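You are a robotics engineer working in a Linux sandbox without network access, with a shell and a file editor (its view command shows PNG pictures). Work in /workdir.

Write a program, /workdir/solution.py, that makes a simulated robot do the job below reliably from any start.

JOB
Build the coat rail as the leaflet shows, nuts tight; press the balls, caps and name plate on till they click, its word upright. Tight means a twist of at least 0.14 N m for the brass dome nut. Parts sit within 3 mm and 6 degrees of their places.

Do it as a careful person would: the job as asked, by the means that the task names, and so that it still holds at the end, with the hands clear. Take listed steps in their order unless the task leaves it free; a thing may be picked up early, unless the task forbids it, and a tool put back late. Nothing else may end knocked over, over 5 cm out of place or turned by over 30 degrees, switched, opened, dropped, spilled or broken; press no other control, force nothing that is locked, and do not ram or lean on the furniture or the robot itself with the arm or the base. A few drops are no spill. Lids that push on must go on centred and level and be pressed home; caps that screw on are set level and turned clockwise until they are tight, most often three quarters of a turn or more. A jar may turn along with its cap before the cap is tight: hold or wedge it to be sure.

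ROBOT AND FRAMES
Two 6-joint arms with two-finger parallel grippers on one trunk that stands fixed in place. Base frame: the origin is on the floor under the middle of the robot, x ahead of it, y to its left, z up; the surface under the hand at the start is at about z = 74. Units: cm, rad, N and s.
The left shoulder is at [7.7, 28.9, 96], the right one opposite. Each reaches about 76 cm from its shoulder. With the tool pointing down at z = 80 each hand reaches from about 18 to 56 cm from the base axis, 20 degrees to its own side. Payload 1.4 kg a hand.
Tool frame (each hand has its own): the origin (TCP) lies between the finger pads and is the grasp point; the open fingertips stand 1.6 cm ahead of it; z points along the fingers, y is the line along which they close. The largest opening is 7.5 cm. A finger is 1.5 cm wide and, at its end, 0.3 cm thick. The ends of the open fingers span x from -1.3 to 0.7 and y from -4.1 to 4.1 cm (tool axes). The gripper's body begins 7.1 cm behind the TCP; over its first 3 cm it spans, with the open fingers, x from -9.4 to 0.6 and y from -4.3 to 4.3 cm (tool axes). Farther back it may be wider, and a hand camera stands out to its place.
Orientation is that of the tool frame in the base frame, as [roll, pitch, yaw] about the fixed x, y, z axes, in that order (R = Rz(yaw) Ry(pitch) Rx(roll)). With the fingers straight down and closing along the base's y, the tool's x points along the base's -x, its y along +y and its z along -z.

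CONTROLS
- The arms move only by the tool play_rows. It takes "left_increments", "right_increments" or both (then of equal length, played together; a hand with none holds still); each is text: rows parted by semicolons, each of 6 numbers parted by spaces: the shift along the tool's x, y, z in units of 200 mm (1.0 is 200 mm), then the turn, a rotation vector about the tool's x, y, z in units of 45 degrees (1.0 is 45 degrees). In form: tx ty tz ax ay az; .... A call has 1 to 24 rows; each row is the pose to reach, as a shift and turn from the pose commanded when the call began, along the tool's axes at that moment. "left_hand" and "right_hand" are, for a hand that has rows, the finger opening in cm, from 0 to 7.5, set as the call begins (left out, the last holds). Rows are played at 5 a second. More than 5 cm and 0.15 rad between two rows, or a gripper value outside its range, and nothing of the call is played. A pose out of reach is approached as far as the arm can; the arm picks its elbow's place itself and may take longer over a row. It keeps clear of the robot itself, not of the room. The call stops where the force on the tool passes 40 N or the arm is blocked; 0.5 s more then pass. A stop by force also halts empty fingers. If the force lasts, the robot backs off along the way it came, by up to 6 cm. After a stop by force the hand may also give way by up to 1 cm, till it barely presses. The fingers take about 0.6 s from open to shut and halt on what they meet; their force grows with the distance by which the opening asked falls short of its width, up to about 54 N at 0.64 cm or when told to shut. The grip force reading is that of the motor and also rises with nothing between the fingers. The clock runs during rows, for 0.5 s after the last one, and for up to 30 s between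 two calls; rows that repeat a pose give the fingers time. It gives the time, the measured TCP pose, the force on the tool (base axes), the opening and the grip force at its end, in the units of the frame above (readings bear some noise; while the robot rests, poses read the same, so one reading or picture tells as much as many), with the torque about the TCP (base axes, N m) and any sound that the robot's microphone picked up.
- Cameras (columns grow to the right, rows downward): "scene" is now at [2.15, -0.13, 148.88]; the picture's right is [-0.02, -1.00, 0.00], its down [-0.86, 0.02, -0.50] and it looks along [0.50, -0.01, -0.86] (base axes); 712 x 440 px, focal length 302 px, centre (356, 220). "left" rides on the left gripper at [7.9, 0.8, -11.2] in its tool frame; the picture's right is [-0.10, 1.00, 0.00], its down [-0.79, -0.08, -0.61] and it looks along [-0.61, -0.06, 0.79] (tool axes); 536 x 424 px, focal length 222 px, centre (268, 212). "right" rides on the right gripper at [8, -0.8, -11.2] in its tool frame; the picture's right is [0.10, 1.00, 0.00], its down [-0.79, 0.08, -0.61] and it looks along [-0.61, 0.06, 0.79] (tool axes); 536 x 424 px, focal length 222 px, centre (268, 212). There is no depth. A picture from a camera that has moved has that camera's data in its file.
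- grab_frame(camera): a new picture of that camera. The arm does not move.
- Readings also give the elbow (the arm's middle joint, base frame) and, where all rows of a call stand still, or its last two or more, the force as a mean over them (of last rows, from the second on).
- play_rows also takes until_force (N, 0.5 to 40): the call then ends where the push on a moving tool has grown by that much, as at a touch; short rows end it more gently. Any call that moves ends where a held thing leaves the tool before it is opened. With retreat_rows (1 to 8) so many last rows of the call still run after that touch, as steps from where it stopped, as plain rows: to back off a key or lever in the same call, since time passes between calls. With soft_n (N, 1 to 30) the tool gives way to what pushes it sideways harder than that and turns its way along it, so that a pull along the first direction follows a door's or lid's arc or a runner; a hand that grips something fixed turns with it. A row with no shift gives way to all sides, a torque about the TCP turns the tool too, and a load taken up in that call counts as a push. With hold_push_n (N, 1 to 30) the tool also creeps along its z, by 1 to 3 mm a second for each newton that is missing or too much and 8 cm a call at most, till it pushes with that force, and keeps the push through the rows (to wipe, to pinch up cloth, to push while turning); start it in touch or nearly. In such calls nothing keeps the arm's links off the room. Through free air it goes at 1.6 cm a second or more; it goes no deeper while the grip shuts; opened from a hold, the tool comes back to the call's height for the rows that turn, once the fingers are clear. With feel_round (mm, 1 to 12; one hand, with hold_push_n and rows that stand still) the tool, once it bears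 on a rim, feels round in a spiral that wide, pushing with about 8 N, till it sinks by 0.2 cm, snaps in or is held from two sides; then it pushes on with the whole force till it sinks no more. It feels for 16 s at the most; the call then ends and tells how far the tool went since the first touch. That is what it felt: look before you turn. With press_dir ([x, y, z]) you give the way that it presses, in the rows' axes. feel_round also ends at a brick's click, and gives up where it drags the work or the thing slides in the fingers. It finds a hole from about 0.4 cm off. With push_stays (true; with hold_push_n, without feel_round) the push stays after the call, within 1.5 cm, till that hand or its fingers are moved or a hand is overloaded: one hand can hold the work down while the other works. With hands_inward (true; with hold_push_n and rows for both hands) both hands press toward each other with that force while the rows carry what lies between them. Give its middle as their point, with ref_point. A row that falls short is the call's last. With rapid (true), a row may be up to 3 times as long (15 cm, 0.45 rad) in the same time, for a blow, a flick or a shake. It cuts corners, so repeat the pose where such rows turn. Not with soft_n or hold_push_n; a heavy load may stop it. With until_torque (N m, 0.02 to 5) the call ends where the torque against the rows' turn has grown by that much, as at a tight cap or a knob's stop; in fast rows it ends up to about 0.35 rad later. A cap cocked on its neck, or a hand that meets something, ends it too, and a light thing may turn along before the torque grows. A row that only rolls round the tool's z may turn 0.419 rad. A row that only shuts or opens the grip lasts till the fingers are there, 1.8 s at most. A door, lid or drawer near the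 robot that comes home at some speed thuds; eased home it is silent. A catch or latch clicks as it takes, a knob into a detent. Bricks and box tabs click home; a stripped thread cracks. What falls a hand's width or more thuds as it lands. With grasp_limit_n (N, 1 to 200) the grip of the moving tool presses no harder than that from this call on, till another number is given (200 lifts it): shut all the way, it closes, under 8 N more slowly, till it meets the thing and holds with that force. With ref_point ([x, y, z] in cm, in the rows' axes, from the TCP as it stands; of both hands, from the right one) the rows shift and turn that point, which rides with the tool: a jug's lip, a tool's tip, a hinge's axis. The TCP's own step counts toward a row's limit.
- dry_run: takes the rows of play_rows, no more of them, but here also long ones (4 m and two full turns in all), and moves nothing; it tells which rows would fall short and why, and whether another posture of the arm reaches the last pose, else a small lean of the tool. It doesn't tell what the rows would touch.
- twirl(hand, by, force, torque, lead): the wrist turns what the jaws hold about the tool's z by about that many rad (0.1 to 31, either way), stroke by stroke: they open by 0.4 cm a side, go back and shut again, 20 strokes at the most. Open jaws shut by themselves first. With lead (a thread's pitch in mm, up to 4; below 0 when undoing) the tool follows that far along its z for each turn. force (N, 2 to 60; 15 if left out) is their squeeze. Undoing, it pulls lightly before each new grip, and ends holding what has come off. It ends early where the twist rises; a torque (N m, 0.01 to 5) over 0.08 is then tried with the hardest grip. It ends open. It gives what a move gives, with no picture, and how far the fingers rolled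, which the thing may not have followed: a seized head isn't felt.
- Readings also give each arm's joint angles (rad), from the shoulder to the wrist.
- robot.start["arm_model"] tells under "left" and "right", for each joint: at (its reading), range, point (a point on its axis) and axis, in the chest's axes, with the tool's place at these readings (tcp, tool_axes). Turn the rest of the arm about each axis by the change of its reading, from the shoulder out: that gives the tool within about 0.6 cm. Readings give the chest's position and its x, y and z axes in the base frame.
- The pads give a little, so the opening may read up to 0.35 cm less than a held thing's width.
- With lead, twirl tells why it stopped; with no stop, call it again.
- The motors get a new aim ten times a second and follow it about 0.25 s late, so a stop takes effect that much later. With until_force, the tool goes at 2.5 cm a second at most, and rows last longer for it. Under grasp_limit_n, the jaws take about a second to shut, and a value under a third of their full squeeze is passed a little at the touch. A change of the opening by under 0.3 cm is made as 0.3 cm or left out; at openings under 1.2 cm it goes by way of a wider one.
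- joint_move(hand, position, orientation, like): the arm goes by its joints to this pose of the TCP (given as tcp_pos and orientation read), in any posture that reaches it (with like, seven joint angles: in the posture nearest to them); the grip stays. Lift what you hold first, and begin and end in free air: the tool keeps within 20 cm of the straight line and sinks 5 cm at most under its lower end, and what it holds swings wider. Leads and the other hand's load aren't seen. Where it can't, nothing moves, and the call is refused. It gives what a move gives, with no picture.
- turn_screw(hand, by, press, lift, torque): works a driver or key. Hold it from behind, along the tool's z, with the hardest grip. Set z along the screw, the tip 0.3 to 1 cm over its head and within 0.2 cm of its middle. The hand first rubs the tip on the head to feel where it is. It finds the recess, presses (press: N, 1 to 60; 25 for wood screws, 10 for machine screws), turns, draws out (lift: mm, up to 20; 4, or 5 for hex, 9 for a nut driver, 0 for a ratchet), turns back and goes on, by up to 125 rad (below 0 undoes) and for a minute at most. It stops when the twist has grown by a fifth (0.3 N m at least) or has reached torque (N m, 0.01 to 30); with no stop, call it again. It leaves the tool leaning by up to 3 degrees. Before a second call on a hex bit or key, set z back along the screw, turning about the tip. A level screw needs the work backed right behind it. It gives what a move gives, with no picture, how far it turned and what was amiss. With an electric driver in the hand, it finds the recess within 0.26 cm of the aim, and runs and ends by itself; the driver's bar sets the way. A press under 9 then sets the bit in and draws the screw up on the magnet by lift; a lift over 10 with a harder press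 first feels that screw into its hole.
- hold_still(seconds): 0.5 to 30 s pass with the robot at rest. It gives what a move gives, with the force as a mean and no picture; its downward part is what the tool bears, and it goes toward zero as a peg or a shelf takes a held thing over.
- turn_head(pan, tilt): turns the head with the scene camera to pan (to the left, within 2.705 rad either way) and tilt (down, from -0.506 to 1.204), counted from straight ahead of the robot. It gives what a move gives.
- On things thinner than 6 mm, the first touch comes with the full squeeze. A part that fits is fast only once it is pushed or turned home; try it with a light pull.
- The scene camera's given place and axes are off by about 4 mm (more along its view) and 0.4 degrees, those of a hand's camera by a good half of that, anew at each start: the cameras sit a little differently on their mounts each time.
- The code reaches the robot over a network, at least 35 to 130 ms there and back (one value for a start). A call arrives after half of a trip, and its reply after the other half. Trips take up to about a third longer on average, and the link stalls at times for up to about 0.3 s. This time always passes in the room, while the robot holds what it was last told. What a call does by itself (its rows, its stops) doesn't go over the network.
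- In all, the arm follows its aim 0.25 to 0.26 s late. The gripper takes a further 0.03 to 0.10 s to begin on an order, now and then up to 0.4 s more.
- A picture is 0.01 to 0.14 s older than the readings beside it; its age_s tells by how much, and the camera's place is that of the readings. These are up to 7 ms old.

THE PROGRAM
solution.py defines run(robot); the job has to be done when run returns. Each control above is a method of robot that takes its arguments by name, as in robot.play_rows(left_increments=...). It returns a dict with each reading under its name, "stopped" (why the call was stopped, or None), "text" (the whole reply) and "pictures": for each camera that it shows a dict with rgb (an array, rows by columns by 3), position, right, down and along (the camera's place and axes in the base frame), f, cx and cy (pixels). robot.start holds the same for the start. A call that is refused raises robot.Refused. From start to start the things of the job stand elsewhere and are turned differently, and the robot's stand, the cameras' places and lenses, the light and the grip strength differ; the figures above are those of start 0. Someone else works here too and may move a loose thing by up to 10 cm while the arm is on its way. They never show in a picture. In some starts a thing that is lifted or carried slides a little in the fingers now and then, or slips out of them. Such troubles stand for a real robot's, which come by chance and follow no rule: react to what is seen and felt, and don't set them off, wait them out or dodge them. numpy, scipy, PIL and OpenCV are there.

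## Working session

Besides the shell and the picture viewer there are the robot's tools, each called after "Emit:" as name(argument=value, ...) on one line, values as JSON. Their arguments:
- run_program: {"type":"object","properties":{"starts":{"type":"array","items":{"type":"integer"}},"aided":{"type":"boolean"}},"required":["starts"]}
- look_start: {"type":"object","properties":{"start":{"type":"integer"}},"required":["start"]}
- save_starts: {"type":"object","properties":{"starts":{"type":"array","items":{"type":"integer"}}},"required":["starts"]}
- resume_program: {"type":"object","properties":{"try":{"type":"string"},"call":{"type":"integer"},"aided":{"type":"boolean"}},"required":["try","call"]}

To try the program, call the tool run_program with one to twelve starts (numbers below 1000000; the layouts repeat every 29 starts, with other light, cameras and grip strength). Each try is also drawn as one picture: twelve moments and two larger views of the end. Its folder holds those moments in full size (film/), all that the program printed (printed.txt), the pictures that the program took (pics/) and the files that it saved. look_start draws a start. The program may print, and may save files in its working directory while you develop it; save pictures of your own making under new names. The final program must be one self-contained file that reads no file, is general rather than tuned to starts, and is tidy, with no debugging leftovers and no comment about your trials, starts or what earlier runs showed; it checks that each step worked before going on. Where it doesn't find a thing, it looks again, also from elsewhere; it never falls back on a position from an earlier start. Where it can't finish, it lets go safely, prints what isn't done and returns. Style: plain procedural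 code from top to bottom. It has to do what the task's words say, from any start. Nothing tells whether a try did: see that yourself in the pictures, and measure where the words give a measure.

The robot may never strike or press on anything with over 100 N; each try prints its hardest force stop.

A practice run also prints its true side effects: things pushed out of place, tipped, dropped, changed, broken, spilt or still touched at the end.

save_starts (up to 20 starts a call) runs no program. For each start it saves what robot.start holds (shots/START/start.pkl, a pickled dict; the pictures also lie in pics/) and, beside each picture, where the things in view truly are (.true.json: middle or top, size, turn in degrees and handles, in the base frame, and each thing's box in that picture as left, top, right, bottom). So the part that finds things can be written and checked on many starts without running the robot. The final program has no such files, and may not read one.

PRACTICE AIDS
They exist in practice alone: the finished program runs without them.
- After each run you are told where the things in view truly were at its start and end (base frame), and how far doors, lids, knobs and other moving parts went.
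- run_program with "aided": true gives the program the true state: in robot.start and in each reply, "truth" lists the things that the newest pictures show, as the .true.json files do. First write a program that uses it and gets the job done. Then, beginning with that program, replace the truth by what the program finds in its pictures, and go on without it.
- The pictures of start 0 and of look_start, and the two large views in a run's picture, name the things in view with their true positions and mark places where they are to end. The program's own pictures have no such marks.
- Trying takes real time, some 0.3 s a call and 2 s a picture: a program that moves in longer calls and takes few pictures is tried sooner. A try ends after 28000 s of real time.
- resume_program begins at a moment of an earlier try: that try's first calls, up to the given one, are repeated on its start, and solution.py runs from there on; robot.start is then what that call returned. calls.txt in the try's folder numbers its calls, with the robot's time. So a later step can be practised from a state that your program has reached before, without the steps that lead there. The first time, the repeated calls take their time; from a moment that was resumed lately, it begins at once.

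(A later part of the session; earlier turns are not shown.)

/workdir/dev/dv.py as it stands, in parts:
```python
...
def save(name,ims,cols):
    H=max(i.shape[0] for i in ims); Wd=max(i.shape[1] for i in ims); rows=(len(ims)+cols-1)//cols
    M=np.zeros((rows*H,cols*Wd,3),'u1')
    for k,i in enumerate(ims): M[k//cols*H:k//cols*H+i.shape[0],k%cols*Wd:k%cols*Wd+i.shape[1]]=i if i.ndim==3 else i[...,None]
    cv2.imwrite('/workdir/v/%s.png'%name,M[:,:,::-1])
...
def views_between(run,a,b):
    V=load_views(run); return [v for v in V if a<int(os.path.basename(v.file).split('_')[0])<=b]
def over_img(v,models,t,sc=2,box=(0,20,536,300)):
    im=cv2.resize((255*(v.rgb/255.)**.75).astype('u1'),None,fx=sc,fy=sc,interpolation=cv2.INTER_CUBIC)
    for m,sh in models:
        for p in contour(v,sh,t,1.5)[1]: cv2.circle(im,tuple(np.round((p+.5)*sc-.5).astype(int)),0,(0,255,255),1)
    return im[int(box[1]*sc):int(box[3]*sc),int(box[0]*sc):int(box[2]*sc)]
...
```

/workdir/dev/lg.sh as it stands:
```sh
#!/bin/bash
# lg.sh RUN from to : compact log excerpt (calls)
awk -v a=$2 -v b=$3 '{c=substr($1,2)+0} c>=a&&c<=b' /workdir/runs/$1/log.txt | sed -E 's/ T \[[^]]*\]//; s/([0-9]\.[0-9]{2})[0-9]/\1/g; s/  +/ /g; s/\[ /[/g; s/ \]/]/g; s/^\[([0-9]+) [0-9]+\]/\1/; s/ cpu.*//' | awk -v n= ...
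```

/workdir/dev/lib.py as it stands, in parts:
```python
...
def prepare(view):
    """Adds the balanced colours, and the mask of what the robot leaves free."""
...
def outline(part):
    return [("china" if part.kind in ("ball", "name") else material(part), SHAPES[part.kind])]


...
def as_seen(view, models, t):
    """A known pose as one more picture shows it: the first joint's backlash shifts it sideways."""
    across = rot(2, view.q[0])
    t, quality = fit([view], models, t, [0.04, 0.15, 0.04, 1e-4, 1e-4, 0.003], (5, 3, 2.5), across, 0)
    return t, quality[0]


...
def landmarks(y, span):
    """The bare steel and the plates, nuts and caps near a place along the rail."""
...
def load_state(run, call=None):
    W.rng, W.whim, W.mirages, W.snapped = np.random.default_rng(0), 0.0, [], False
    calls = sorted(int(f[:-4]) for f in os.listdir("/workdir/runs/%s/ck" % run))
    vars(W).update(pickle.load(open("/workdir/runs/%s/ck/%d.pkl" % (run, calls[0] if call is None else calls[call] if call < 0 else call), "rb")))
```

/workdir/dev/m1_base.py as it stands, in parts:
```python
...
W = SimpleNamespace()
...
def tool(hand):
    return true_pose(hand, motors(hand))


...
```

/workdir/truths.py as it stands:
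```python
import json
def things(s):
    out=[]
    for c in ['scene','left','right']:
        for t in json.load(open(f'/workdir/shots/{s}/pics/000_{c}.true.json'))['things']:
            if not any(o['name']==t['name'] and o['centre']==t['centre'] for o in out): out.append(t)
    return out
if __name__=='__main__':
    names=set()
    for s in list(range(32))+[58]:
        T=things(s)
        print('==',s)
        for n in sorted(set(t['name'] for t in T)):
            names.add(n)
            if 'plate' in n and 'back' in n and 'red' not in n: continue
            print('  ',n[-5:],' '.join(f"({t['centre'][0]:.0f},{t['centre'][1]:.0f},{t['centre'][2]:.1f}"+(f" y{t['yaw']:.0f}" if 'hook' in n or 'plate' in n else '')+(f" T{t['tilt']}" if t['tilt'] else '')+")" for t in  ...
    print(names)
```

View /workdir/runs/032_start3/film.png

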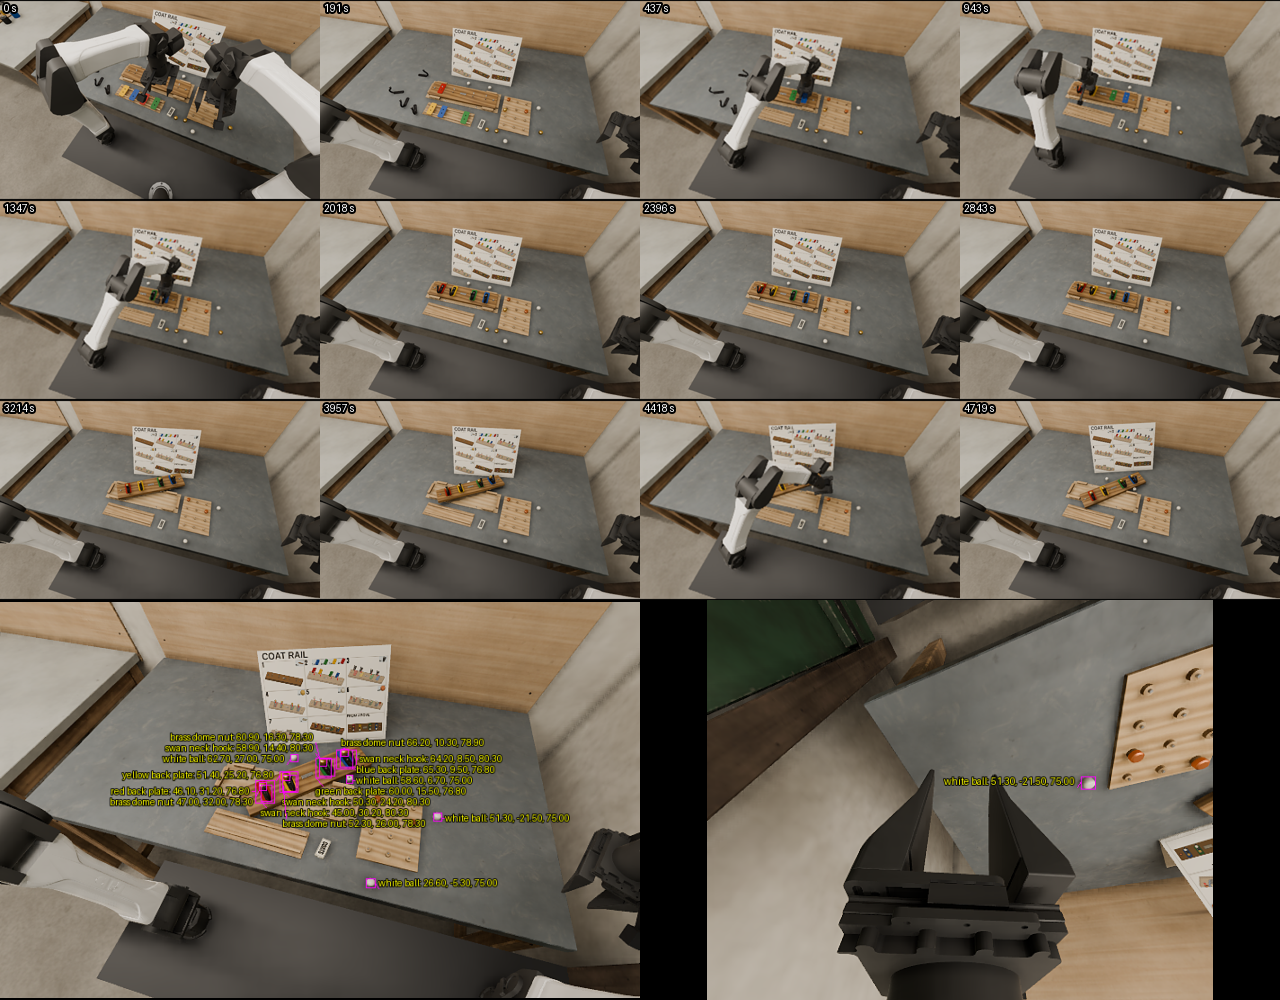

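```bash
cd /workdir; dev/lg.sh 032_start3 1960 2025 | grep -v " lower " | cut -c1-140 | head -60; echo; dev/lg.sh 032_start3 1812 1845 | grep -v " lower " | cut -c1-140 | head -30
```

```text
1960 held [0.03 -0.01 0.01] [-0. 0.00 0.] [0.5] 2.07
1964 held [0.01 -0.00 -0.00] [-0. 0.00 -0.] [0.59] 2.07
1964 hover [-0.12 0.13 1.83] [0.04 -0.12 0.08] 0.27 yaw 41 pitch 20
1966 held [0.00 0.00 -0.00] [-0. 0.00 0.] [0.57] 2.07
1966 hover [0.05 0.07 1.57] [-0.00 -0.19 0.05] 0.25 yaw 40 pitch 20
1968 held [0.01 -0.00 -0.00] [-0. 0.00 0.] [0.57] 2.07
1968 hover [-0.02 0.03 1.29] [-0.02 -0.25 0.03] 0.25 yaw 40 pitch 20
1970 held [0.03 -0.00 -0.00] [-0. 0.00 0.] [0.56] 2.07
1970 hover [-0.06 -0.02 1.06] [-0.03 -0.23 0.03] 0.25 yaw 40 pitch 20
1970 CHECKPOINT hover nut 3 call 1970
1975 started 1.40 -0.17 [0.24 0.11 0.65] F [-1.1 0.6 6.1] gap 2.07
1977 pull [-0.08 -0.03 0.51] [1.4 0.4 -0.6]
1979 held [0.02 0.00 -0.03] [-0. 0.00 0.] [0.48] 2.07
1982 held [0.00 0.00 -0.03] [-0. 0.00 0.] [0.55] 2.07
1982 hover [0.10 0.28 2.01] [-0.03 -0.29 0.12] 0.26 yaw 40 pitch 20
1984 held [0.02 0.00 -0.03] [-0. 0.00 0.] [0.54] 2.07
1984 hover [0.05 0.01 1.68] [-0.06 -0.29 0.04] 0.25 yaw 41 pitch 20
1986 held [0.03 -0.00 -0.03] [-0. 0.00 0.] [0.58] 2.07
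1986 hover [-0.06 -0.00 1.36] [-0.06 -0.26 0.04] 0.25 yaw 40 pitch 20
1988 held [0.04 -0.00 -0.03] [-0. 0.00 0.] [0.56] 2.07
1988 hover [-0.06 -0.12 1.06] [-0.02 -0.13 0.03] 0.24 yaw 40 pitch 20
1990 held [0.02 0.00 -0.03] [-0. 0.00 0.] [0.58] 2.07
1990 hover [-0.09 -0.10 1.58] [0.04 -0.02 0.06] 0.26 yaw 41 pitch 20
1992 held [0.01 0.00 -0.03] [-0. 0.00 0.] [0.56] 2.07
1992 hover [-0.14 -0.06 1.52] [0.04 -0.03 0.07] 0.26 yaw 41 pitch 20
1994 held [0.02 0.00 -0.03] [-0. 0.00 0.] [0.58] 2.07
1994 hover [-0.00 -0.01 1.40] [0.01 -0.03 0.05] 0.25 yaw 41 pitch 20
1996 held [0.04 0.00 -0.03] [0. 0.00 0.] [0.54] 2.07
1996 hover [0.02 -0.01 1.08] [0.00 -0.02 0.02] 0.25 yaw 41 pitch 20
1996 CHECKPOINT hover nut 3 call 1996
2000 started 2.27 -0.17 [-0.93 0.41 -0.31] F [4.1 -3.1 -8.7] gap 2.10
2002 pull [1.67 -0.63 1.03] [4.8 -2.4 1.4]
2004 held [0.05 -0.00 -0.07] [-0. 0.00 0.] [0.41] 2.07
2007 held [0.00 0.01 -0.07] [0. -0. -0.] [0.06] 2.07
2007 hover [-0.57 0.12 2.00] [0.09 0.20 0.01] 0.03 yaw 40 pitch 19
2009 held [0.02 0.00 -0.15] [-0. 0. 0.] [0.4] 2.07
2009 hover [0.07 0.45 1.22] [0.01 -0.14 0.08] 0.25 yaw 41 pitch 20
2011 held [0.03 0.00 -0.16] [0. 0. 0.] [0.43] 2.07
2011 hover [0.03 0.16 1.20] [-0.04 -0.22 0.01] 0.25 yaw 40 pitch 20
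2013 held [0.04 0.00 -0.16] [-0. 0.00 0.] [0.41] 2.07
2013 hover [-0.00 0.00 1.02] [-0.05 -0.21 0.01] 0.25 yaw 40 pitch 20
2013 CHECKPOINT hover nut 3 call 2013
2018 started 2.09 -0.35 [-0.17 0.16 0.19] F [-0.6 0.4 -0.1] gap 2.07
2020 pull [0.76 -0.35 0.72] [2.7 -0.6 -1.]
2020 TROUBLE a nut does not go on
2021 put [27.5 60. 74.] tilt 0 0.00 -1.00 0.00
2022 >> play_rows {} ['stopped in row 14 (left hand): the force on the tool passed its limit at 43 N (the readings are from after the stop);
2022 TROUBLE in recover the arm was stopped on its way

1813 held [0.00 -0.00 0.06] [-0. 0.00 0.] [0.49] 2.04
1813 hover [-0.01 0.10 1.33] [-0.06 -0.31 0.17] 0.42 yaw 40 pitch 20
1815 held [0.02 0.00 0.08] [-0. 0.00 0.] [0.47] 2.04
1815 hover [-0.03 -0.06 1.12] [-0.03 -0.31 0.15] 0.40 yaw 40 pitch 20
1815 CHECKPOINT hover nut 2 call 1815
1820 started 2.44 0.00 [0.32 0.14 0.52] F [-0.9 2. 4.3] gap 2.04
1822 pull [0.11 0.09 0.28] [-1.6 -0.4 -10.7]
1825 >> play_rows {'rapid': True, 'until_torque': 0.14, 'left_hand': 0.0} ['stopped in row 11 (left hand): the torque grew by the amount ask
1825 stroke 2.4 1.37 False [-1.61 1.43 0.45] F [1.7 -0.1 2.7] gap 0.00
1825 TROUBLE a nut has come off
1832 rail [0.15 -0.16 -0.02] 0.00 [0.52 0.49 0.27] [0.61 -6.56 3.49]
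1832 check nut 2 [0.16 -0.01 0.47] [0.02 0.03 -0.] [0.40 0.20 0.46]
1832 truth [50.8, 18.4, 78.9] err [0.66 -0.24 -0.09] yaw 79.00 tilt 0
1835 plan left direct 2.98 3.64 yaw -10 pitch 8 [2.14]
1841 rail [0.16 -0.03 -0.17] 0.00 [0.36 0.37 0.28] [-1.16 -2.97 3.69]
1843 over [-0.01 -0.04 -0.00] 0.01
1843 TROUBLE a nut has moved
```

```bash
cd /workdir; grep -h "   pull" runs/032_start*/log.txt runs/029_start*/log.txt | sed -E 's/[][]/ /g' | awk '{printf "%.2f/%.1f ", $6,$9} END{print ""}'; dev/lg.sh 032_start3 735 870 | grep -v " lower " | cut -c1-140 | head -60
```

```text
0.23/-8.2 0.19/-10.4 0.30/-9.6 0.39/-7.7 0.39/-9.3 0.24/-9.9 0.27/-11.3 0.50/-7.7 0.46/-7.7 0.28/-10.0 0.22/-7.9 0.57/-0.5 0.68/-1.7 0.38/-8.9 0.32/-8.9 0.23/-12.4 0.36/-10.9 0.36/-9.0 0.29/-8.4 0.17/-10.1 0.30/-5.5 0.24/-8.8 0.28/-8.8 0.21/-9.3 0.22/-10.6 0.25/-11.3 0.29/-7.5 0.23/-10.4 0.29/-10.7 0.17/-9.7 0.52/-0.6 1.03/1.4 0.72/-1.0 0.85/2.5 0.31/-3.5 0.18/-8.8 0.32/-8.2 0.33/-9.9 0.83/-1.3 0.62/-0.6 0.33/-11.5 0.37/-10.5 0.54/-9.0 0.36/-10.9 0.21/-10.9 0.35/-8.0 0.64/-1.4 0.65/-0.6 0.39/-8.0 0.74/0.2 0.21/-10.4 0.38/-9.2 0.30/-9.3 0.37/-9.8 0.23/-9.9 0.25/-10.9 0.31/-9.0 0.31/-8.2 0.28/-11.1 0.24/-10.3 0.33/-10.9 0.72/-1.8 0.33/-8.6 0.40/-7.8 0.38/-9.7 0.53/-10.1 0.32/-9.3 0.28/-7.3 0.34/-8.0 0.40/-8.5 0.29/-8.7 0.14/-11.0 0.32/-9.1 0.34/-8.1 0.29/-10.6 0.24/-10.6 0.29/-8.7 0.40/-8.7 0.24/-11.2 0.34/-9.3 0.39/-8.5 0.24/-9.3 0.26/-10.7 0.23/-8.8 0.22/-9.2 0.19/-9.6 0.34/-10.6 0.49/-10.5 0.28/-8.9 0.21/-10.7 0.27/-10.9 0.28/-7.6 0.40/-7.6 0.33/-5.9 0.31/-6.3 0.29/-8.1 0.35/-8.9 0.27/-10.5 0.29/-10.2 
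742 examine left hook [41.08 67.72 77.] -> [41.21 67.97 77.24] tilt 1 yaw -68 [0.57 0.63 0.47]
742 truth [41.0, 67.9, 77.3] err [0.21 0.07 -0.06] yaw -158.00 tilt 0
742 plan left staged 3.28 3.30 yaw 112 pitch 30 [1.8]
744 over [0.31 0.05 0.03] 0.49
746 down [-0.00 0.04 0.00] [-1.8 -1.4 -0.6]
747 shut 1.68 1.80
749 held [-0.12 -0.03 -0.16] [-0.00 -0.00 -0.01] [0.60] 1.68
749 put [28.24 65.8 74.] tilt 0 0.00 2.90 0.00
753 landed [-0.01 0.04 0.11] [0.6 2.5 5.8]
762 examine left hook [30.5 64.5 77.] -> [30.44 64.33 77.06] tilt 1 yaw 150 [0.55 0.60 0.3]
762 truth [30.4, 64.1, 77.3] err [0.04 0.24 -0.24] yaw 60.00 tilt 0
762 plan left direct 0.40 3.30 yaw 150 pitch 10 [1.8]
768 rail [0.12 -0.13 -0.10] 0.00 [0.64 0.56 0.64] [-0.96 -3.35 2.35]
771 over [0.06 0.06 0.01] 0.40
773 down [-0.00 -0.03 0.12] [-0.2 2.4 4.4]
774 shut 1.71 1.80
776 held [0.04 -0.03 0.06] [0.00 0.00 0.01] [0.53] 1.71
780 held [0.06 0.01 0.08] [0.00 0.00 0.00] [0.65] 1.68
780 hover [0.27 0.47 2.42 0.27 0.46 2.44] [-0.09 -0.39 0.15] 0.31 yaw -0 pitch 10
782 held [0.02 -0.01 0.09] [0.00 0.01 0.00] [0.55] 1.68
782 hover [0.06 0.14 2.04 0.06 0.13 2.04] [-0.15 -0.42 0.15] 0.28 yaw -0 pitch 10
784 held [0.00 -0.02 0.01] [0.00 0.00 0.01] [0.53] 1.68
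784 hover [-0.04 -0.03 1.69 -0.04 -0.03 1.67] [-0.11 -0.38 0.10] 0.28 yaw -0 pitch 10
786 held [-0.00 -0.02 0.01] [0.00 0.00 0.01] [0.54] 1.68
786 hover [-0.05 -0.1 1.37 -0.05 -0.09 1.36] [-0.07 -0.30 0.09] 0.28 yaw -0 pitch 10
788 held [0.02 -0.00 0.09] [0.00 0.01 0.00] [0.55] 1.68
788 hover [-0.18 -0.08 2.03 -0.18 -0.09 2.03] [-0.08 -0.30 0.13] 0.29 yaw -0 pitch 10
790 held [0.02 -0.01 0.07] [0.00 0.01 0.00] [0.55] 1.68
790 hover [-0.07 -0.10 2.08 -0.07 -0.11 2.08] [-0.06 -0.25 0.11] 0.29 yaw -0 pitch 10
792 held [0.00 -0.01 0.04] [0.00 0.00 0.00] [0.54] 1.68
792 hover [-0.06 -0.11 1.78 -0.06 -0.10 1.78] [-0.03 -0.17 0.11] 0.28 yaw 0 pitch 10
794 held [0.00 -0.02 0.00] [0.00 0.00 0.01] [0.55] 1.68
794 hover [-0.01 -0.05 1.46 -0.01 -0.04 1.45] [-0.04 -0.21 0.09] 0.29 yaw 0 pitch 10
794 CHECKPOINT hover hook 3 call 794
798 tap 0 1.03 [-0.00 0.06 1.03] F [-2.6 0.7 4.3] gap 1.68
802 tap 1 1.06 [-0.12 0.06 1.03] F [-1.3 0.1 6.2] gap 1.68
805 tap 2 1.11 [-0.15 0.03 1.03] F [-0.7 0.2 8.] gap 1.68
808 tap 3 1.09 [0.03 0.10 1.06] F [0.3 -0.6 6.1] gap 1.68
811 tap 4 1.02 [-0.11 -0.08 1.02] F [0. 0.3 5.] gap 1.68
815 tap 5 1.07 [0.26 0.01 1.02] F [-0.6 0.4 7.] gap 1.68
818 tap 6 1.05 [-0.28 0.20 0.98] F [-1.4 0. 7.4] gap 1.68
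821 tap 7 1.08 [-0.24 -0.34 1.03] F [0.6 0.4 7.] gap 1.68
824 tap 8 1.02 [0.19 0.16 1.00] F [-0.6 -0.3 5.6] gap 1.68
828 tap 9 1.02 [-0.24 0.18 0.96] F [-1.3 0.8 7.4] gap 1.68
831 tap 10 1.07 [0.32 -0.14 0.99] F [-0.3 1. 8.2] gap 1.68
834 tap 11 0.97 [-0.08 0.26 0.96] F [-0.9 0.5 4.6] gap 1.68
838 tap 12 1.02 [-0.27 -0.25 0.96] F [-0.7 0.7 7.1] gap 1.68
839 tap 13 1.08 [0.26 0.07 1.07] F [1.7 -0.4 5.2] gap 1.68
844 tap 14 0.93 [-0.33 0.23 0.92] F [-1.8 0.8 5.] gap 1.68
847 tap 15 0.97 [0.02 -0.30 0.94] F [-4.8 2. 5.7] gap 1.68
849 held [0.01 -0.00 0.09] [0.00 0.03 0.00] [0.64] 1.68
852 held [-0.01 0.00 0.04] [0.00 0.04 0.00] [0.58] 1.68
852 hover [0.20 0.47 2.22 0.20 0.47 2.23] [-0.11 -0.36 0.19] 0.24 yaw 0 pitch 8
854 held [-0.01 -0.00 0.05] [0.00 0.03 0.00] [0.59] 1.68
854 hover [-0.16 0.15 2.01 -0.16 0.16 1.97] [-0.07 -0.46 -0.05] 0.29 yaw 0 pitch 7
856 held [-0.04 -0.02 0.06] [0.00 0.04 0.01] [0.56] 1.68
856 hover [0.26 -0.03 1.72 0.26 -0.02 1.74] [-0.27 -0.48 0.04] 0.20 yaw 0 pitch 8
858 held [-0.03 -0.01 0.04] [0.00 0.03 0.00] [0.56] 1.68
858 hover [-0.08 0.10 1.40 -0.08 0.11 1.39] [-0.19 -0.55 0.12] 0.23 yaw 0 pitch 8
860 held [-0.03 -0.01 0.05] [0.00 0.04 0.00] [0.58] 1.68
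```

```bash
cd /workdir/dev; cat dv.py; sed -n 1,200p m3_calib.py; cat m5_fit.py; head -20 ../runs/032_start3/log.txt | cut -c1-220
```

```text
from lib import *
def rect(v,T,ax,ay,rx,ry,sc=30,gam=.6,off=(0,0,0),grid=1):
    """picture redrawn on a plane of frame T; ax -> columns, ay -> rows (vectors in T)"""
    a,b=np.meshgrid(np.arange(rx[0],rx[1],1/sc),np.arange(ry[0],ry[1],1/sc))
    P=apply(T,(a[...,None]*np.array(ax,float)+b[...,None]*np.array(ay,float)+off).reshape(-1,3)).reshape(a.shape+(3,))
    im=(255*(sample(v.rgb,project(v,P),cv2.INTER_CUBIC)/255.)**gam).astype('u1').copy()
    o=im.copy()
    if grid:
      for x in np.arange(np.ceil(rx[0]),rx[1],grid):
        c=int(round((x-rx[0])*sc)); cv2.line(o,(c,0),(c,im.shape[0]),(255,0,0) if x==0 else (0,255,255),1)
        cv2.putText(im,'%g'%x,(c+1,10),0,.33,(255,0,0),1)
      for y in np.arange(np.ceil(ry[0]),ry[1],grid):
        c=int(round((y-ry[0])*sc)); cv2.line(o,(0,c),(im.shape[1],c),(255,0,0) if y==0 else (0,255,255),1)
        cv2.putText(im,'%g'%y,(1,c-1),0,.33,(255,0,0),1)
    return cv2.addWeighted(im,.75,o,.25,0)
def save(name,ims,cols):
    H=max(i.shape[0] for i in ims); Wd=max(i.shape[1] for i in ims); rows=(len(ims)+cols-1)//cols
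    M=np.zeros((rows*H,cols*Wd,3),'u1')
    for k,i in enumerate(ims): M[k//cols*H:k//cols*H+i.shape[0],k%cols*Wd:k%cols*Wd+i.shape[1]]=i if i.ndim==3 else i[...,None]
    cv2.imwrite('/workdir/v/%s.png'%name,M[:,:,::-1])
def sview(pic):
    v=SimpleNamespace(camera='scene',rgb=pic['rgb'],f=pic['f'],centre=np.array([pic['cx'],pic['cy']])-.5)
    v.given=v.pose=pose(pic['position'],Rotation.from_matrix(np.c_[pic['right'],pic['down'],pic['along']]).as_matrix()); return v
from importlib.machinery import SourceFileLoader
things=SourceFileLoader('t','/workdir/truths.py').load_module().things
def old_views(run):
    out=[]
    for e in pickle.load(open('/workdir/runs/%s/log.pkl'%run,'rb')):
        v=sview(e['pic']); v.camera=e['cam']; v.tag=e.get('tag')
        if v.camera!='scene':
            W.reply=e['read']; v.q=motors(v.camera); v.gap=gap(v.camera); v.tool=true_pose(v.camera,v.q); v.pose=v.tool@mount(v.camera)
        out.append(v)
    return out
def crop(v,c,half=2.2,n=200,gam=.8,grid=0):
    d=unit(np.array(c)-v.pose[:3,3]); r=unit(np.cross(d,UP)); dn=np.cross(d,r)
    return rect(v,pose(c,np.c_[r,dn,d]),[1,0,0],[0,1,0],(-half,half),(-half,half),sc=n/2/half,gam=gam,grid=grid)
COL=dict(plate=(255,255,255),hook=(255,0,255),nut=(255,0,0),ball=(0,0,255),cap=(0,255,0),name=(255,128,0))
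def draw(v,parts,sc=3,box=None,fix=True):
    im=cv2.resize(v.rgb,None,fx=sc,fy=sc,interpolation=cv2.INTER_CUBIC); allp=[]
    L=[(SHAPES[p.kind],p.pose,COL[p.kind],'%.2f'%getattr(p,'score',0)) for p in parts]
    if fix: L+=[([slab(*JIG,-2.4,-1.8)],W.rail,(0,255,255),''),([slab(*RACK,-.6,0)],W.rack,(0,255,255),''),([slab(*BOARD,-.9,0)],W.board,(0,255,255),''),([SHEET],W.leaflet,(0,255,255),'')]
    for sh,t,c,txt in L:
        px=contour(v,sh,t,1)[1]
        for p in px: cv2.circle(im,tuple(np.round((p+.5)*sc-.5).astype(int)),0,c,1)
        if len(px):
            cv2.putText(im,txt,tuple((px.max(0)*sc).astype(int)),0,.35,c,1); allp.append(px)
    allp=np.concatenate(allp); lo=np.maximum(allp.min(0)-12,0)*sc; hi=(allp.max(0)+12)*sc
    return im[int(lo[1]):int(hi[1]),int(lo[0]):int(hi[0])]
def load21(s):
    run='021_start%s'%s; load_state(run,999); V=load_views(run)
    for v in V:
        if v.camera=='scene': v.pose=head_pose(v,W.head_error)
        else: v.tool=true_pose(v.camera,v.q); v.pose=v.tool@mount(v.camera)
    return V
def views_between(run,a,b):
    V=load_views(run); return [v for v in V if a<int(os.path.basename(v.file).split('_')[0])<=b]
def over_img(v,models,t,sc=2,box=(0,20,536,300)):
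    im=cv2.resize((255*(v.rgb/255.)**.75).astype('u1'),None,fx=sc,fy=sc,interpolation=cv2.INTER_CUBIC)
    for m,sh in models:
        for p in contour(v,sh,t,1.5)[1]: cv2.circle(im,tuple(np.round((p+.5)*sc-.5).astype(int)),0,(0,255,255),1)
    return im[int(box[1]*sc):int(box[3]*sc),int(box[0]*sc):int(box[2]*sc)]
def ex_views(o):
    V=load_views(o['run'],o['ids']); load_state(o['run'])
    cks=sorted(int(f[:-4]) for f in os.listdir('/workdir/runs/%s/ck'%o['run'])); load_state(o['run'],max([c for c in cks if c<=o['call']] or cks[:1]))
    return [prepare(v) for v in V]
def ex_part(o):
    kind='plate' if o['mat'] in PLATES else o['mat']
    return SimpleNamespace(kind=kind,colour=o['mat'] if kind=='plate' else None,pose=pose(o['prior']-MIDDLE[kind]))


# ------------------------------------------------------------- calibration

# How large an arm's errors may be.
ARM_SPREAD = [0.006] * 3 + [0.06] * 3 + [0.22] * 3 + [0.003] * 3 + [0.45, 0.25, 0.25, 0.005, 0.005]
SHARED = 2 * len(ARM_SPREAD)


def table_features(view, sift):
    """Features of a picture, found where it is redrawn as if seen from above."""
    origin = view.pose[:3, 3]
    if view.camera == "scene":
        grid = level_grid(pose([W.rail[0, 3] - 4, W.rail[1, 3] - 10, TABLE + 1]), 22, 44, 0.1)
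    else:
        ahead = unit(view.pose[:3, 2] * [1, 1, 0])
        grid = level_grid(pose(np.r_[origin[:2] + 8 * ahead[:2], TABLE + 1]), 26, 26, 0.1)
    pixels = project(view, grid)
    flat = sample(cv2.cvtColor(view.rgb, cv2.COLOR_RGB2GRAY), pixels, cv2.INTER_CUBIC)
    steep = np.linalg.norm((grid - origin)[..., :2], axis=-1) < 1.9 * (origin[2] - TABLE)
    mask = cv2.erode(sample(unhidden(view), pixels, cv2.INTER_NEAREST) * steep, np.ones((9, 9), np.uint8))
    found = {k.pt: k for k in sift.detect(flat, mask) if 2.2 < k.size < 20}
    found = sorted(found.values(), key=lambda k: -k.response)[:600]
    if len(found) < 10:
        return None
    for k in found:
        k.angle = 0
    found, marks = sift.compute(flat, found)
    places = grid[0, 0] + np.array([(k.pt[1], k.pt[0], 0) for k in found]) * 0.1
    return SimpleNamespace(places=places, flat=(project(view, places) - view.centre) / view.f,
                           marks=np.sqrt(marks / (marks.sum(1, keepdims=True) + 1)))


def feature_tracks(features):
    """Groups of (picture, feature) that show one and the same spot."""
    parent = {}

    def root(key):
        while parent.setdefault(key, key) != key:
            key = parent[key]
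        return key

    for i, a in enumerate(features):
        for j, b in enumerate(features[:i]):
            if a is None or b is None:
                continue
            likeness = a.marks @ b.marks.T
            for axis in (0, 1):
                likeness *= np.abs(a.places[:, None, axis] - b.places[:, axis]) < 5
            mine, theirs = np.arange(len(likeness)), likeness.argmax(1)
            best = likeness[mine, theirs]
            good = (likeness.argmax(0)[theirs] == mine) & (best > 0.9)
            likeness[mine, theirs] = 0
            good &= 1 - best < 0.6 * (1 - likeness.max(1))
            if good.sum() < 12:
                continue
            mine, theirs = mine[good], theirs[good]
            _, fits = cv2.findEssentialMat(a.flat[mine], b.flat[theirs], np.eye(3), cv2.USAC_FAST, 0.99, 0.004, 200)
            if fits is not None and fits.sum() >= 10:
                for m, t in zip(mine[fits[:, 0] > 0], theirs[fits[:, 0] > 0]):
                    parent[root((i, m))] = root((j, t))
    groups = {}
    for key in list(parent):
        groups.setdefault(root(key), []).append(key)
    return [g for g in groups.values() if 3 <= len(g) == len({i for i, _ in g})]


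def camera_poses(views, x):
    """The cameras' poses for the unknowns x: both arms' errors, then six for each picture."""
    own = x[SHARED:].reshape(-1, 6)
    poses = np.zeros((len(views), 4, 4))
    for hand, errors in zip(SIDE, x[:SHARED].reshape(2, -1)):
        mine = [i for i, v in enumerate(views) if v.camera == hand]
        q = np.array([views[i].q for i in mine]) + own[mine]
        poses[mine] = true_pose(hand, q, errors) @ mount(hand, errors)
    poses[0] = head_pose(views[0], own[0])
    return poses


def pose_slopes(views, x):
    """How every camera shifts and turns with each unknown."""
    poses, n = camera_poses(views, x), len(views)
    slopes = np.zeros((n, 6, len(x)))
    for j in range(SHARED + 6):
        which = np.full(n, j) if j < SHARED else np.arange(j, len(x), 6)
        nudged = x.copy()
        nudged[which] += 1e-5
        moved = camera_poses(views, nudged)
        spin = turn_of(moved[:, :3, :3] @ np.swapaxes(poses[:, :3, :3], 1, 2))
        slopes[np.arange(n), :, which] = np.c_[moved[:, :3, 3] - poses[:, :3, 3], spin] / 1e-5
    return poses, slopes.reshape(6 * n, -1)


def adjust_bundle(views):
    """Finds the errors of the arms and the head from pictures of the table.

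    The first picture is the head's.  Returns whether both hands' pictures agree well."""
    sift = cv2.SIFT_create(contrastThreshold=0.008, edgeThreshold=8)
    features = [table_features(view, sift) for view in views]
    tracks = feature_tracks(features)
    if len(tracks) < 60:
        return False
    shot = np.array([i for track in tracks for i, _ in track])
    spot = np.array([k for k, track in enumerate(tracks) for _ in track])
    seen = np.array([features[i].flat[m] for track in tracks for i, m in track])
    points = np.array([np.mean([features[i].places[m] for i, m in track], 0) for track in tracks])
    focal = np.array([v.f for v in views])[shot, None]
    n = 6 * len(views)
    play_in_gears = np.array([0.002, 0.0005, 0.0005, 0.0008, 0.0008, 0.0008])
    x = np.r_[W.errors["left"], W.errors["right"], W.head_error, np.zeros(n - 6)]
    rows = np.repeat(np.arange(2 * len(shot)), 9)
    columns = np.repeat(np.c_[shot[:, None] * 6 + np.arange(6), n + spot[:, None] * 3 + np.arange(3)], 2, 0)
    for step in range(24):
        poses, slopes = pose_slopes(views, x)
        reach = points[spot] - poses[shot, :3, 3]
        local = np.einsum("nji,nj->ni", poses[shot, :3, :3], reach)
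        flat = local[:, :2] / local[:, 2:]
        miss = (flat - seen) * focal
        size = np.linalg.norm(miss, axis=1)
        weight = (1 + (size / max(0.4, 20 * 0.6 ** step)) ** 2) ** -0.5 / 0.3
        by_point = np.concatenate([np.broadcast_to(np.eye(2), (len(shot), 2, 2)), -flat[..., None]], 2)
        by_point = (by_point * (focal / local[:, 2:])[..., None]) @ np.swapaxes(poses[shot, :3, :3], 1, 2)
        blocks = np.concatenate([-by_point, np.cross(by_point, reach[:, None]), by_point], 2)
        jacobian = sparse.csr_matrix(((blocks * weight[:, None, None]).ravel(), (rows, columns.ravel())))
        # Spots on bare surfaces are held to their known heights, the others only loosely.
        if step % 8 == 0:
            views[0].pose = poses[0]
            heights = bare_height(views[0], points)
        bare = np.isfinite(heights)
        off = (points[:, 2:] - np.where(bare, heights, TABLE + 1)[:, None]) * UP
        hold = np.full(points.shape, 1e-2)
        hold[:, 2] = np.where(bare, 1 / (0.08 ** 2 + 2 * off[:, 2] ** 2), 0.05)
        normal = (jacobian.T @ jacobian + sparse.diags(np.r_[np.zeros(n), hold.ravel()])).tocsr()
        pull = jacobian.T @ (miss * weight[:, None]).ravel() + np.r_[np.zeros(n), (hold * off).ravel()]
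        cross, inner = normal[:n, n:], normal[n:, n:].tobsr((3, 3))
        inner.data = np.linalg.inv(inner.data)
        reduced = (normal[:n, :n] - cross @ inner @ cross.T).toarray()
        # A picture that disagrees with its readings is tied to them less.
        odd = np.linalg.norm(x[SHARED + 6:].reshape(-1, 6) / play_in_gears, axis=1) * (step > 7)
        own_spread = np.outer(np.maximum(odd / 2.5, 1), play_in_gears)
        stiffness = np.r_[ARM_SPREAD * 2, [0.4] * 3, [0.007] * 3, own_spread.ravel()] ** -2.0
        change = -np.linalg.solve(slopes.T @ reduced @ slopes + np.diag(stiffness),
                                  slopes.T @ (pull[:n] - cross @ (inner @ pull[n:])) + stiffness * x)
        x = x + change
        points = points - (inner @ (pull[n:] + cross.T @ (slopes @ change))).reshape(-1, 3)
    W.errors = dict(zip(SIDE, x[:SHARED].reshape(2, -1)))
    W.head_error = x[SHARED:SHARED + 6]
    for view, t in zip(views, camera_poses(views, x)):
        view.pose = t
    counts = np.bincount(shot[size < 1], minlength=len(views))
    note("bundle", len(tracks), [(int((heights == h).sum()), np.median(off[heights == h, 2]).round(2)) for h in np.unique(heights[bare])], counts, np.median(size), W.errors, W.head_error); D.x = x
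    return all(sum(c >= 15 for v, c in zip(views, counts) if v.camera == hand) >= 9 for hand in SIDE)


# -------------------------------------------------------- fitting outlines

def contour(view, shape, t, spacing=2.0):
    """Spots on a shape's outline: its own points there, their pixels and the outward normals.

    Corners with a fourth number 0 mark an edge that does not show."""
    points, normals, edges = [shape[0][:0]], [np.zeros((0, 2))], []
    for piece in shape:
        pixels = project(view, apply(t, piece[:, :3]))
        if pixels.min() < -300 or pixels.max() > 1000:
            continue
        order = cv2.convexHull(pixels.astype(np.float32), returnPoints=False)[:, 0]
        order = np.r_[order, order[0]]
        sides = np.diff(pixels[order], axis=0)
        ends = np.r_[0, np.cumsum(np.hypot(*sides.T) + 1e-9)]
        at = np.arange(0.5, ends[-1] / spacing) * spacing
        k = np.searchsorted(ends, at) - 1
        share = ((at - ends[k]) / (ends[k + 1] - ends[k]))[:, None]
        outward = unit(sides @ [[0, -1], [1, 0]])
        points.append(piece[order[k]] * (1 - share) + piece[order[k + 1]] * share)
        normals.append(outward[k])
        edges.append((outward, (outward * pixels[order[:-1]]).sum(1)))
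    points, normals = np.concatenate(points), np.concatenate(normals)
    pixels = project(view, apply(t, points[:, :3]))
    keep = sample(view.free, pixels, cv2.INTER_NEAREST) > 0
    if points.shape[1] == 4:
        points, keep = points[:, :3], keep & (points[:, 3] > 0.15)
    for outward, limit in edges if len(edges) > 1 else []:
        keep &= ((pixels + 0.7 * normals) @ outward.T - limit).max(1) > 0
    return points[keep], pixels[keep], normals[keep]


def paint(view, shape, t, margin=0):
    """Mask of the pixels that a shape covers."""
    mask = np.zeros(view.rgb.shape[:2], np.uint8)
    for piece in shape:
        pixels = project(view, apply(t, piece))
        if pixels.min() > -900:
            cv2.fillConvexPoly(mask, cv2.convexHull(np.round(pixels).astype(np.int32)), 1)
    return cv2.dilate(mask, np.ones((2 * margin + 1,) * 2, np.uint8))


def prepare(view):
    """Adds the balanced colours, and the mask of what the robot leaves free."""
    view.colours = balanced(view)
    view.free = np.pad(np.ones(np.subtract(view.rgb.shape[:2], 6), np.uint8), 3)
    if view.camera != "scene":
        view.free &= 1 - paint(view, finger_shape(view.gap), view.tool, 3)
    else:
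        cube = slab(4.5, 4.5, -4.5, 4.5, 4)
        links = [np.r_[cube + a, cube + b] for joints in view.arms for a, b in zip(joints, joints[1:])]
        view.free &= 1 - paint(view, links, np.eye(4))
    return view


def edge_scores(view, material, pixels, normals, reach):
    """How much each offset along the normals looks like the material's border, from 0 to 1."""
    n = int(2 * reach)
    colours = sample(view.colours, pixels[:, None] + np.arange(-n - 6, n + 7)[:, None] / 2 * normals[:, None])
    tones = colours @ np.array([[0.3, 1.2, -1.5], [0.4, 0, 3], [0.3, -1.2, -1.5]], np.float32)
    step = np.linalg.norm(tones[:, 8:-4] - tones[:, 4:-8], axis=-1)
    step = (step / (0.1 + cv2.dilate(step, np.ones((1, 9))))) ** 2
    like = cv2.blur(likeness(material, colours), (3, 1))
    inside, outside = like[:, 2:-10], like[:, 10:-2]
    return np.arange(-n, n + 1) / 2, step * np.clip(0.25 + 0.75 * inside - 0.5 * outside, 0, 1).astype(np.float32)


def fit(views, models, t, spread, reaches=(6, 3, 2.5), axes=np.eye(3), slack=0.002):
    """Moves a pose till its models' outlines lie on the pictures' edges.

    models lists (material, shape); spread is how far the pose may be off along
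    and about the axes.  The first joint's backlash lets each picture be off by
    the angle slack; the angle found is noted as its swivel.  Returns the pose and
    how well it fits in each picture."""
    middle = apply(t, np.concatenate([piece[:, :3] for _, shape in models for piece in shape]).mean(0))
    stiffness = np.r_[spread, np.full(len(views), slack + 1e-6)] ** -2.0
    x = np.zeros(len(stiffness))

    def moved(swivel=0.0, pivot=np.zeros(3)):
        own = pose(middle + axes @ x[:3], turn(axes @ x[3:6])) @ shifted(t, -middle)
        return pose(pivot, rot(2, -swivel)) @ shifted(own, -pivot)

    for reach in reaches:
        slopes, scores, owners = [], [], []
        for i, view in enumerate(views):
            pivot = arm_base(view.camera) if view.camera in SIDE else np.zeros(3)
            now = moved(x[6 + i], pivot)
            for material, shape in models:
                points, pixels, normals = contour(view, shape, now)
                if len(points):
                    points = apply(now, points)
                    depth = (points - view.pose[:3, 3]) @ view.pose[:3, 2]
                    slope = np.c_[normals * view.f, -((pixels - view.centre) * normals).sum(1)]
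                    slope = slope @ view.pose[:3, :3].T / depth[:, None]
                    swivel = np.outer(np.cross(slope, points - pivot)[:, 2], np.eye(len(views))[i])
                    slopes.append(np.c_[slope @ axes, np.cross(points - middle, slope) @ axes, swivel])
                    offsets, score = edge_scores(view, material, pixels, normals, reach)
                    scores.append(score)
                    owners += [i] * len(score)
        if not slopes:
            return t, np.zeros(len(views))
        slopes, scores, change = np.concatenate(slopes), np.concatenate(scores), 0 * x
        for blur in np.geomspace(reach / 2, max(reach / 6, 0.7), 10):
            weights = scores * np.exp(-0.5 * ((offsets - (slopes @ change)[:, None]) / blur) ** 2) / blur
            change = np.linalg.solve(slopes.T * weights.sum(1) @ slopes + np.diag(stiffness),
                                     slopes.T @ (weights @ offsets) - stiffness * x)
        x = x + change
    for view, swivel in zip(views, x[6:]):
        view.swivel = swivel
    found = sample(scores, np.c_[2 * (slopes @ change - offsets[0]), np.arange(len(scores))])
    return moved(), np.bincount(owners, found, len(views)) / (np.bincount(owners, minlength=len(views)) + 5)
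[68 98] bundle 298 [(19, np.float64(0.0)), (15, np.float64(0.03)), (57, np.float64(-0.0))] [56 22 24 11 31 40 29 47 52 23 29 32 21 36 23 30 35 13  3 45 22 46 29 48 25 50 33 39 20 18 29] 0.239 {'left': array([ 0.002, -0.0
[68 98] rail [0.103 0.251 0.072] -0.001 [0.446 0.632 0.515 0.424 0.45  0.472 0.556 0.599 0.335 0.549 0.428 0.447 0.471 0.48  0.492]
[68 98] CHECKPOINT calibrated call 68 cpu 24 real 202
[76 141] examine left red [34.646 25.962 75.7  ] -> [34.722 25.902 75.537] tilt 4 yaw -2 [0.634 0.604 0.545]
[76 141]       truth [34.4, 26.1, 75.7] err [ 0.32 -0.2  -0.16] yaw -92.000 tilt 0
[76 141]    neighbour nut [33.432 22.884 75.836] 0.430 [0.061 0.148 0.056]
[76 141]    neighbour nut [37.13  21.508 74.845] 0.428 [0.145 0.119 0.15 ]
[76 141] plan left direct 0.278 4.860 yaw -2 pitch 10 [3.36]
[82 152]    rail [ 0.21   0.264 -0.187] 0.003 [0.377 0.429 0.267] [ 0.836 -2.43  -0.385]
[84 155]    over [0.07  0.044 0.015] 0.736
[86 157]    down [-0.026 -0.007  0.111] [0.6 0.3 0.2]
[87 158]    shut 3.300 3.360
[89 159]    held [-0.025 -0.019 -0.042] [ 0.007 -0.004  0.001] [0.595] 3.300
[92 163]    held [-0.043 -0.017  0.068] [ 0.01  -0.027 -0.001] [0.588] 3.300
[92 163]    hover [-0.135  0.084  2.722 -0.136  0.085  2.666] [ 0.116 -0.041  0.139] 0.285 yaw 0 pitch 10
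[94 164]    held [-0.03  -0.015  0.056] [ 0.01  -0.024 -0.002] [0.59] 3.300
[94 164]    hover [ 0.025 -0.004  2.386  0.025 -0.003  2.384] [ 0.058 -0.005  0.14 ] 0.269 yaw 0 pitch 11
[96 165]    held [-0.024 -0.012  0.059] [ 0.009 -0.023 -0.003] [0.583] 3.300
[96 165]    hover [-0.03   0.002  2.249 -0.03  -0.003  2.25 ] [0.041 0.012 0.119] 0.339 yaw 0 pitch 11
[98 166]    held [-0.027 -0.017  0.065] [ 0.01  -0.024 -0.001] [0.582] 3.300
```

```bash
cd /workdir/dev; export OMP_NUM_THREADS=1 OPENBLAS_NUM_THREADS=1; cat > t50.py <<'E'
import glob,re,sys,numpy as np
for d in sorted(glob.glob('/workdir/runs/%s_start*'%sys.argv[1]))+(sorted(glob.glob('/workdir/runs/%s_start*'%sys.argv[2])) if len(sys.argv)>2 else []):
    L=open(d+'/log.txt').read()
    b=re.findall(r'bundle (\d+)',L)
    R=[[float(x) for x in re.findall(r'-?\d+\.\d*',l.split('rail')[1])] for l in L.split('\n') if '    rail' in l]
    R=np.array([r for r in R if len(r)==10 and np.median(r[4:7])>.2])
    H=np.array([[float(x) for x in re.findall(r'-?\d+\.\d*',re.findall(r'\[[^\]]*\]',l)[2])] for l in L.split('\n') if '    hover' in l])
    E=np.array([[float(x) for x in re.findall(r'-?\d+\.\d*',l.split('err')[1].split(']')[0])] for l in L.split('\n') if 'truth' in l]); E=E[np.abs(E).max(1)<1.2]
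    taps=len(re.findall(r' tap [1-9]',L))
    print(d.split('/')[-1],b,'rail sd',R[:,:3].std(0).round(2),'swivel sd %.1f'%R[:,7:].std(),'hover mean',H.mean(0).round(2),'sd',H.std(0).round(2),'err',E.mean(0).round(2),E.std(0).round(2),'taps',taps)
E
python3 t50.py 032 029
cat > /tmp/a.py <<'E'
import sys; sys.path.insert(0,'/workdir/dev')
from dv import *
run='032_start3'; ims=[]
for call,kind in ((794,'hook'),(1970,'nut'),(1996,'nut'),(2013,'nut')):
    load_state(run,call); v=prepare(views_between(run,call-1,call)[-1]); part=W.held
    models=landmarks(-14.5,13); seen,q=as_seen(v,models,W.rail); 
    im=over_img(v,models,seen,3,(130,40,380,250)); im2=over_img(v,outline(part),v.tool@part.in_hand,3,(130,40,380,250)); ims.append(np.maximum(im,im2)); print((seen-W.rail)[:3,3],q)
save('a',ims,2)
E
python3 /tmp/a.py
```

```text
032_start1 ['356'] rail sd [0.05 0.06 0.07] swivel sd 1.6 hover mean [ 0.03  0.01 -0.01] sd [0.06 0.11 0.06] err [-0.11 -0.14 -0.12] [0.08 0.08 0.17] taps 8
032_start11 ['222'] rail sd [0.05 0.06 0.07] swivel sd 2.2 hover mean [ 0.02 -0.01  0.02] sd [0.05 0.1  0.05] err [-0.31  0.03 -0.  ] [0.17 0.08 0.19] taps 0
032_start12 ['338'] rail sd [0.04 0.06 0.05] swivel sd 1.8 hover mean [ 0.03 -0.    0.01] sd [0.06 0.09 0.06] err [-0.33  0.5  -0.02] [0.12 0.13 0.15] taps 112
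032_start13 ['298'] rail sd [0.05 0.07 0.05] swivel sd 2.2 hover mean [0.07 0.06 0.  ] sd [0.08 0.13 0.06] err [ 0.11 -0.02 -0.  ] [0.07 0.14 0.13] taps 237
032_start14 ['312'] rail sd [0.05 0.06 0.05] swivel sd 2.0 hover mean [0.02 0.03 0.02] sd [0.04 0.1  0.07] err [ 0.02  0.17 -0.  ] [0.07 0.09 0.15] taps 13
032_start2 ['254'] rail sd [0.04 0.05 0.04] swivel sd 2.0 hover mean [0.04 0.03 0.03] sd [0.04 0.11 0.05] err [-0.02  0.09 -0.03] [0.07 0.07 0.16] taps 28
032_start3 ['298'] rail sd [0.12 0.15 0.15] swivel sd 3.2 hover mean [-0.01 -0.15  0.05] sd [0.16 0.21 0.11] err [ 0.41 -0.11 -0.2 ] [0.17 0.25 0.15] taps 151
032_start4 ['228'] rail sd [0.07 0.07 0.06] swivel sd 2.0 hover mean [ 0.02 -0.03  0.02] sd [0.06 0.11 0.07] err [-0.1   0.22 -0.04] [0.1  0.1  0.19] taps 43
032_start5 ['281', '802'] rail sd [0.04 0.05 0.04] swivel sd 1.8 hover mean [ 0.02 -0.01  0.03] sd [0.07 0.1  0.03] err [ 0.22 -0.02 -0.04] [0.05 0.09 0.16] taps 15
032_start6 ['293'] rail sd [0.05 0.06 0.05] swivel sd 1.9 hover mean [ 0.04  0.04 -0.  ] sd [0.05 0.1  0.08] err [-0.18  0.11 -0.06] [0.06 0.07 0.2 ] taps 155
032_start7 ['257'] rail sd [0.04 0.07 0.05] swivel sd 2.0 hover mean [0.02 0.03 0.03] sd [0.07 0.11 0.05] err [-0.08  0.05 -0.03] [0.1  0.09 0.15] taps 33
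032_start8 ['246'] rail sd [0.04 0.06 0.05] swivel sd 1.8 hover mean [0.05 0.01 0.02] sd [0.07 0.12 0.07] err [-0.29  0.23  0.06] [0.09 0.11 0.14] taps 4
029_start0 ['332'] rail sd [0.06 0.08 0.07] swivel sd 2.1 hover mean [ 0.02 -0.    0.01] sd [0.08 0.13 0.06] err [0.06 0.23 0.18] [0.09 0.09 0.27] taps 0
029_start20 ['233'] rail sd [0.15 0.1  0.07] swivel sd 2.0 hover mean [0.01 0.03 0.01] sd [0.09 0.12 0.07] err [ 0.06  0.16 -0.02] [0.09 0.11 0.15] taps 0
029_start21 ['249'] rail sd [0.04 0.06 0.06] swivel sd 1.6 hover mean [-0.01 -0.    0.03] sd [0.05 0.11 0.06] err [-0.37  0.34 -0.05] [0.19 0.12 0.15] taps 0
029_start22 ['241', '737'] rail sd [0.04 0.05 0.08] swivel sd 2.1 hover mean [0.04 0.01 0.01] sd [0.1  0.11 0.09] err [-0.1  -0.06  0.06] [0.05 0.06 0.16] taps 0
029_start23 ['207'] rail sd [0.04 0.05 0.06] swivel sd 1.8 hover mean [0.03 0.   0.04] sd [0.07 0.09 0.07] err [-0.08  0.01  0.12] [0.13 0.09 0.28] taps 0
029_start24 ['332'] rail sd [0.04 0.05 0.04] swivel sd 2.1 hover mean [0.04 0.04 0.01] sd [0.07 0.09 0.06] err [ 0.07 -0.41  0.02] [0.17 0.1  0.15] taps 0
029_start25 ['320'] rail sd [0.05 0.05 0.06] swivel sd 1.8 hover mean [ 0.01 -0.02  0.01] sd [0.07 0.11 0.05] err [-0.03 -0.24 -0.04] [0.06 0.07 0.19] taps 0
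029_start26 ['244'] rail sd [0.06 0.08 0.07] swivel sd 2.0 hover mean [0.04 0.02 0.03] sd [0.06 0.1  0.06] err [ 0.08 -0.12  0.05] [0.1  0.12 0.17] taps 0
029_start27 ['262'] rail sd [0.06 0.07 0.06] swivel sd 1.8 hover mean [ 0.01 -0.04 -0.01] sd [0.09 0.12 0.09] err [-0.36  0.3  -0.03] [0.13 0.09 0.17] taps 0
029_start28 ['325'] rail sd [0.04 0.05 0.05] swivel sd 2.1 hover mean [ 0.06  0.03 -0.01] sd [0.07 0.1  0.06] err [-0.01  0.06 -0.  ] [0.25 0.13 0.14] taps 0
[0. 0. 0.] 0.0Traceback (most recent call last):
  File "/tmp/a.py", line 5, in <module>
    load_state(run,call); v=prepare(views_between(run,call-1,call)[-1]); part=W.held
                                    ~~~~~~~~~~~~~~~~~~~~~~~~~~~~~~^^^^
IndexError: list index out of range
```

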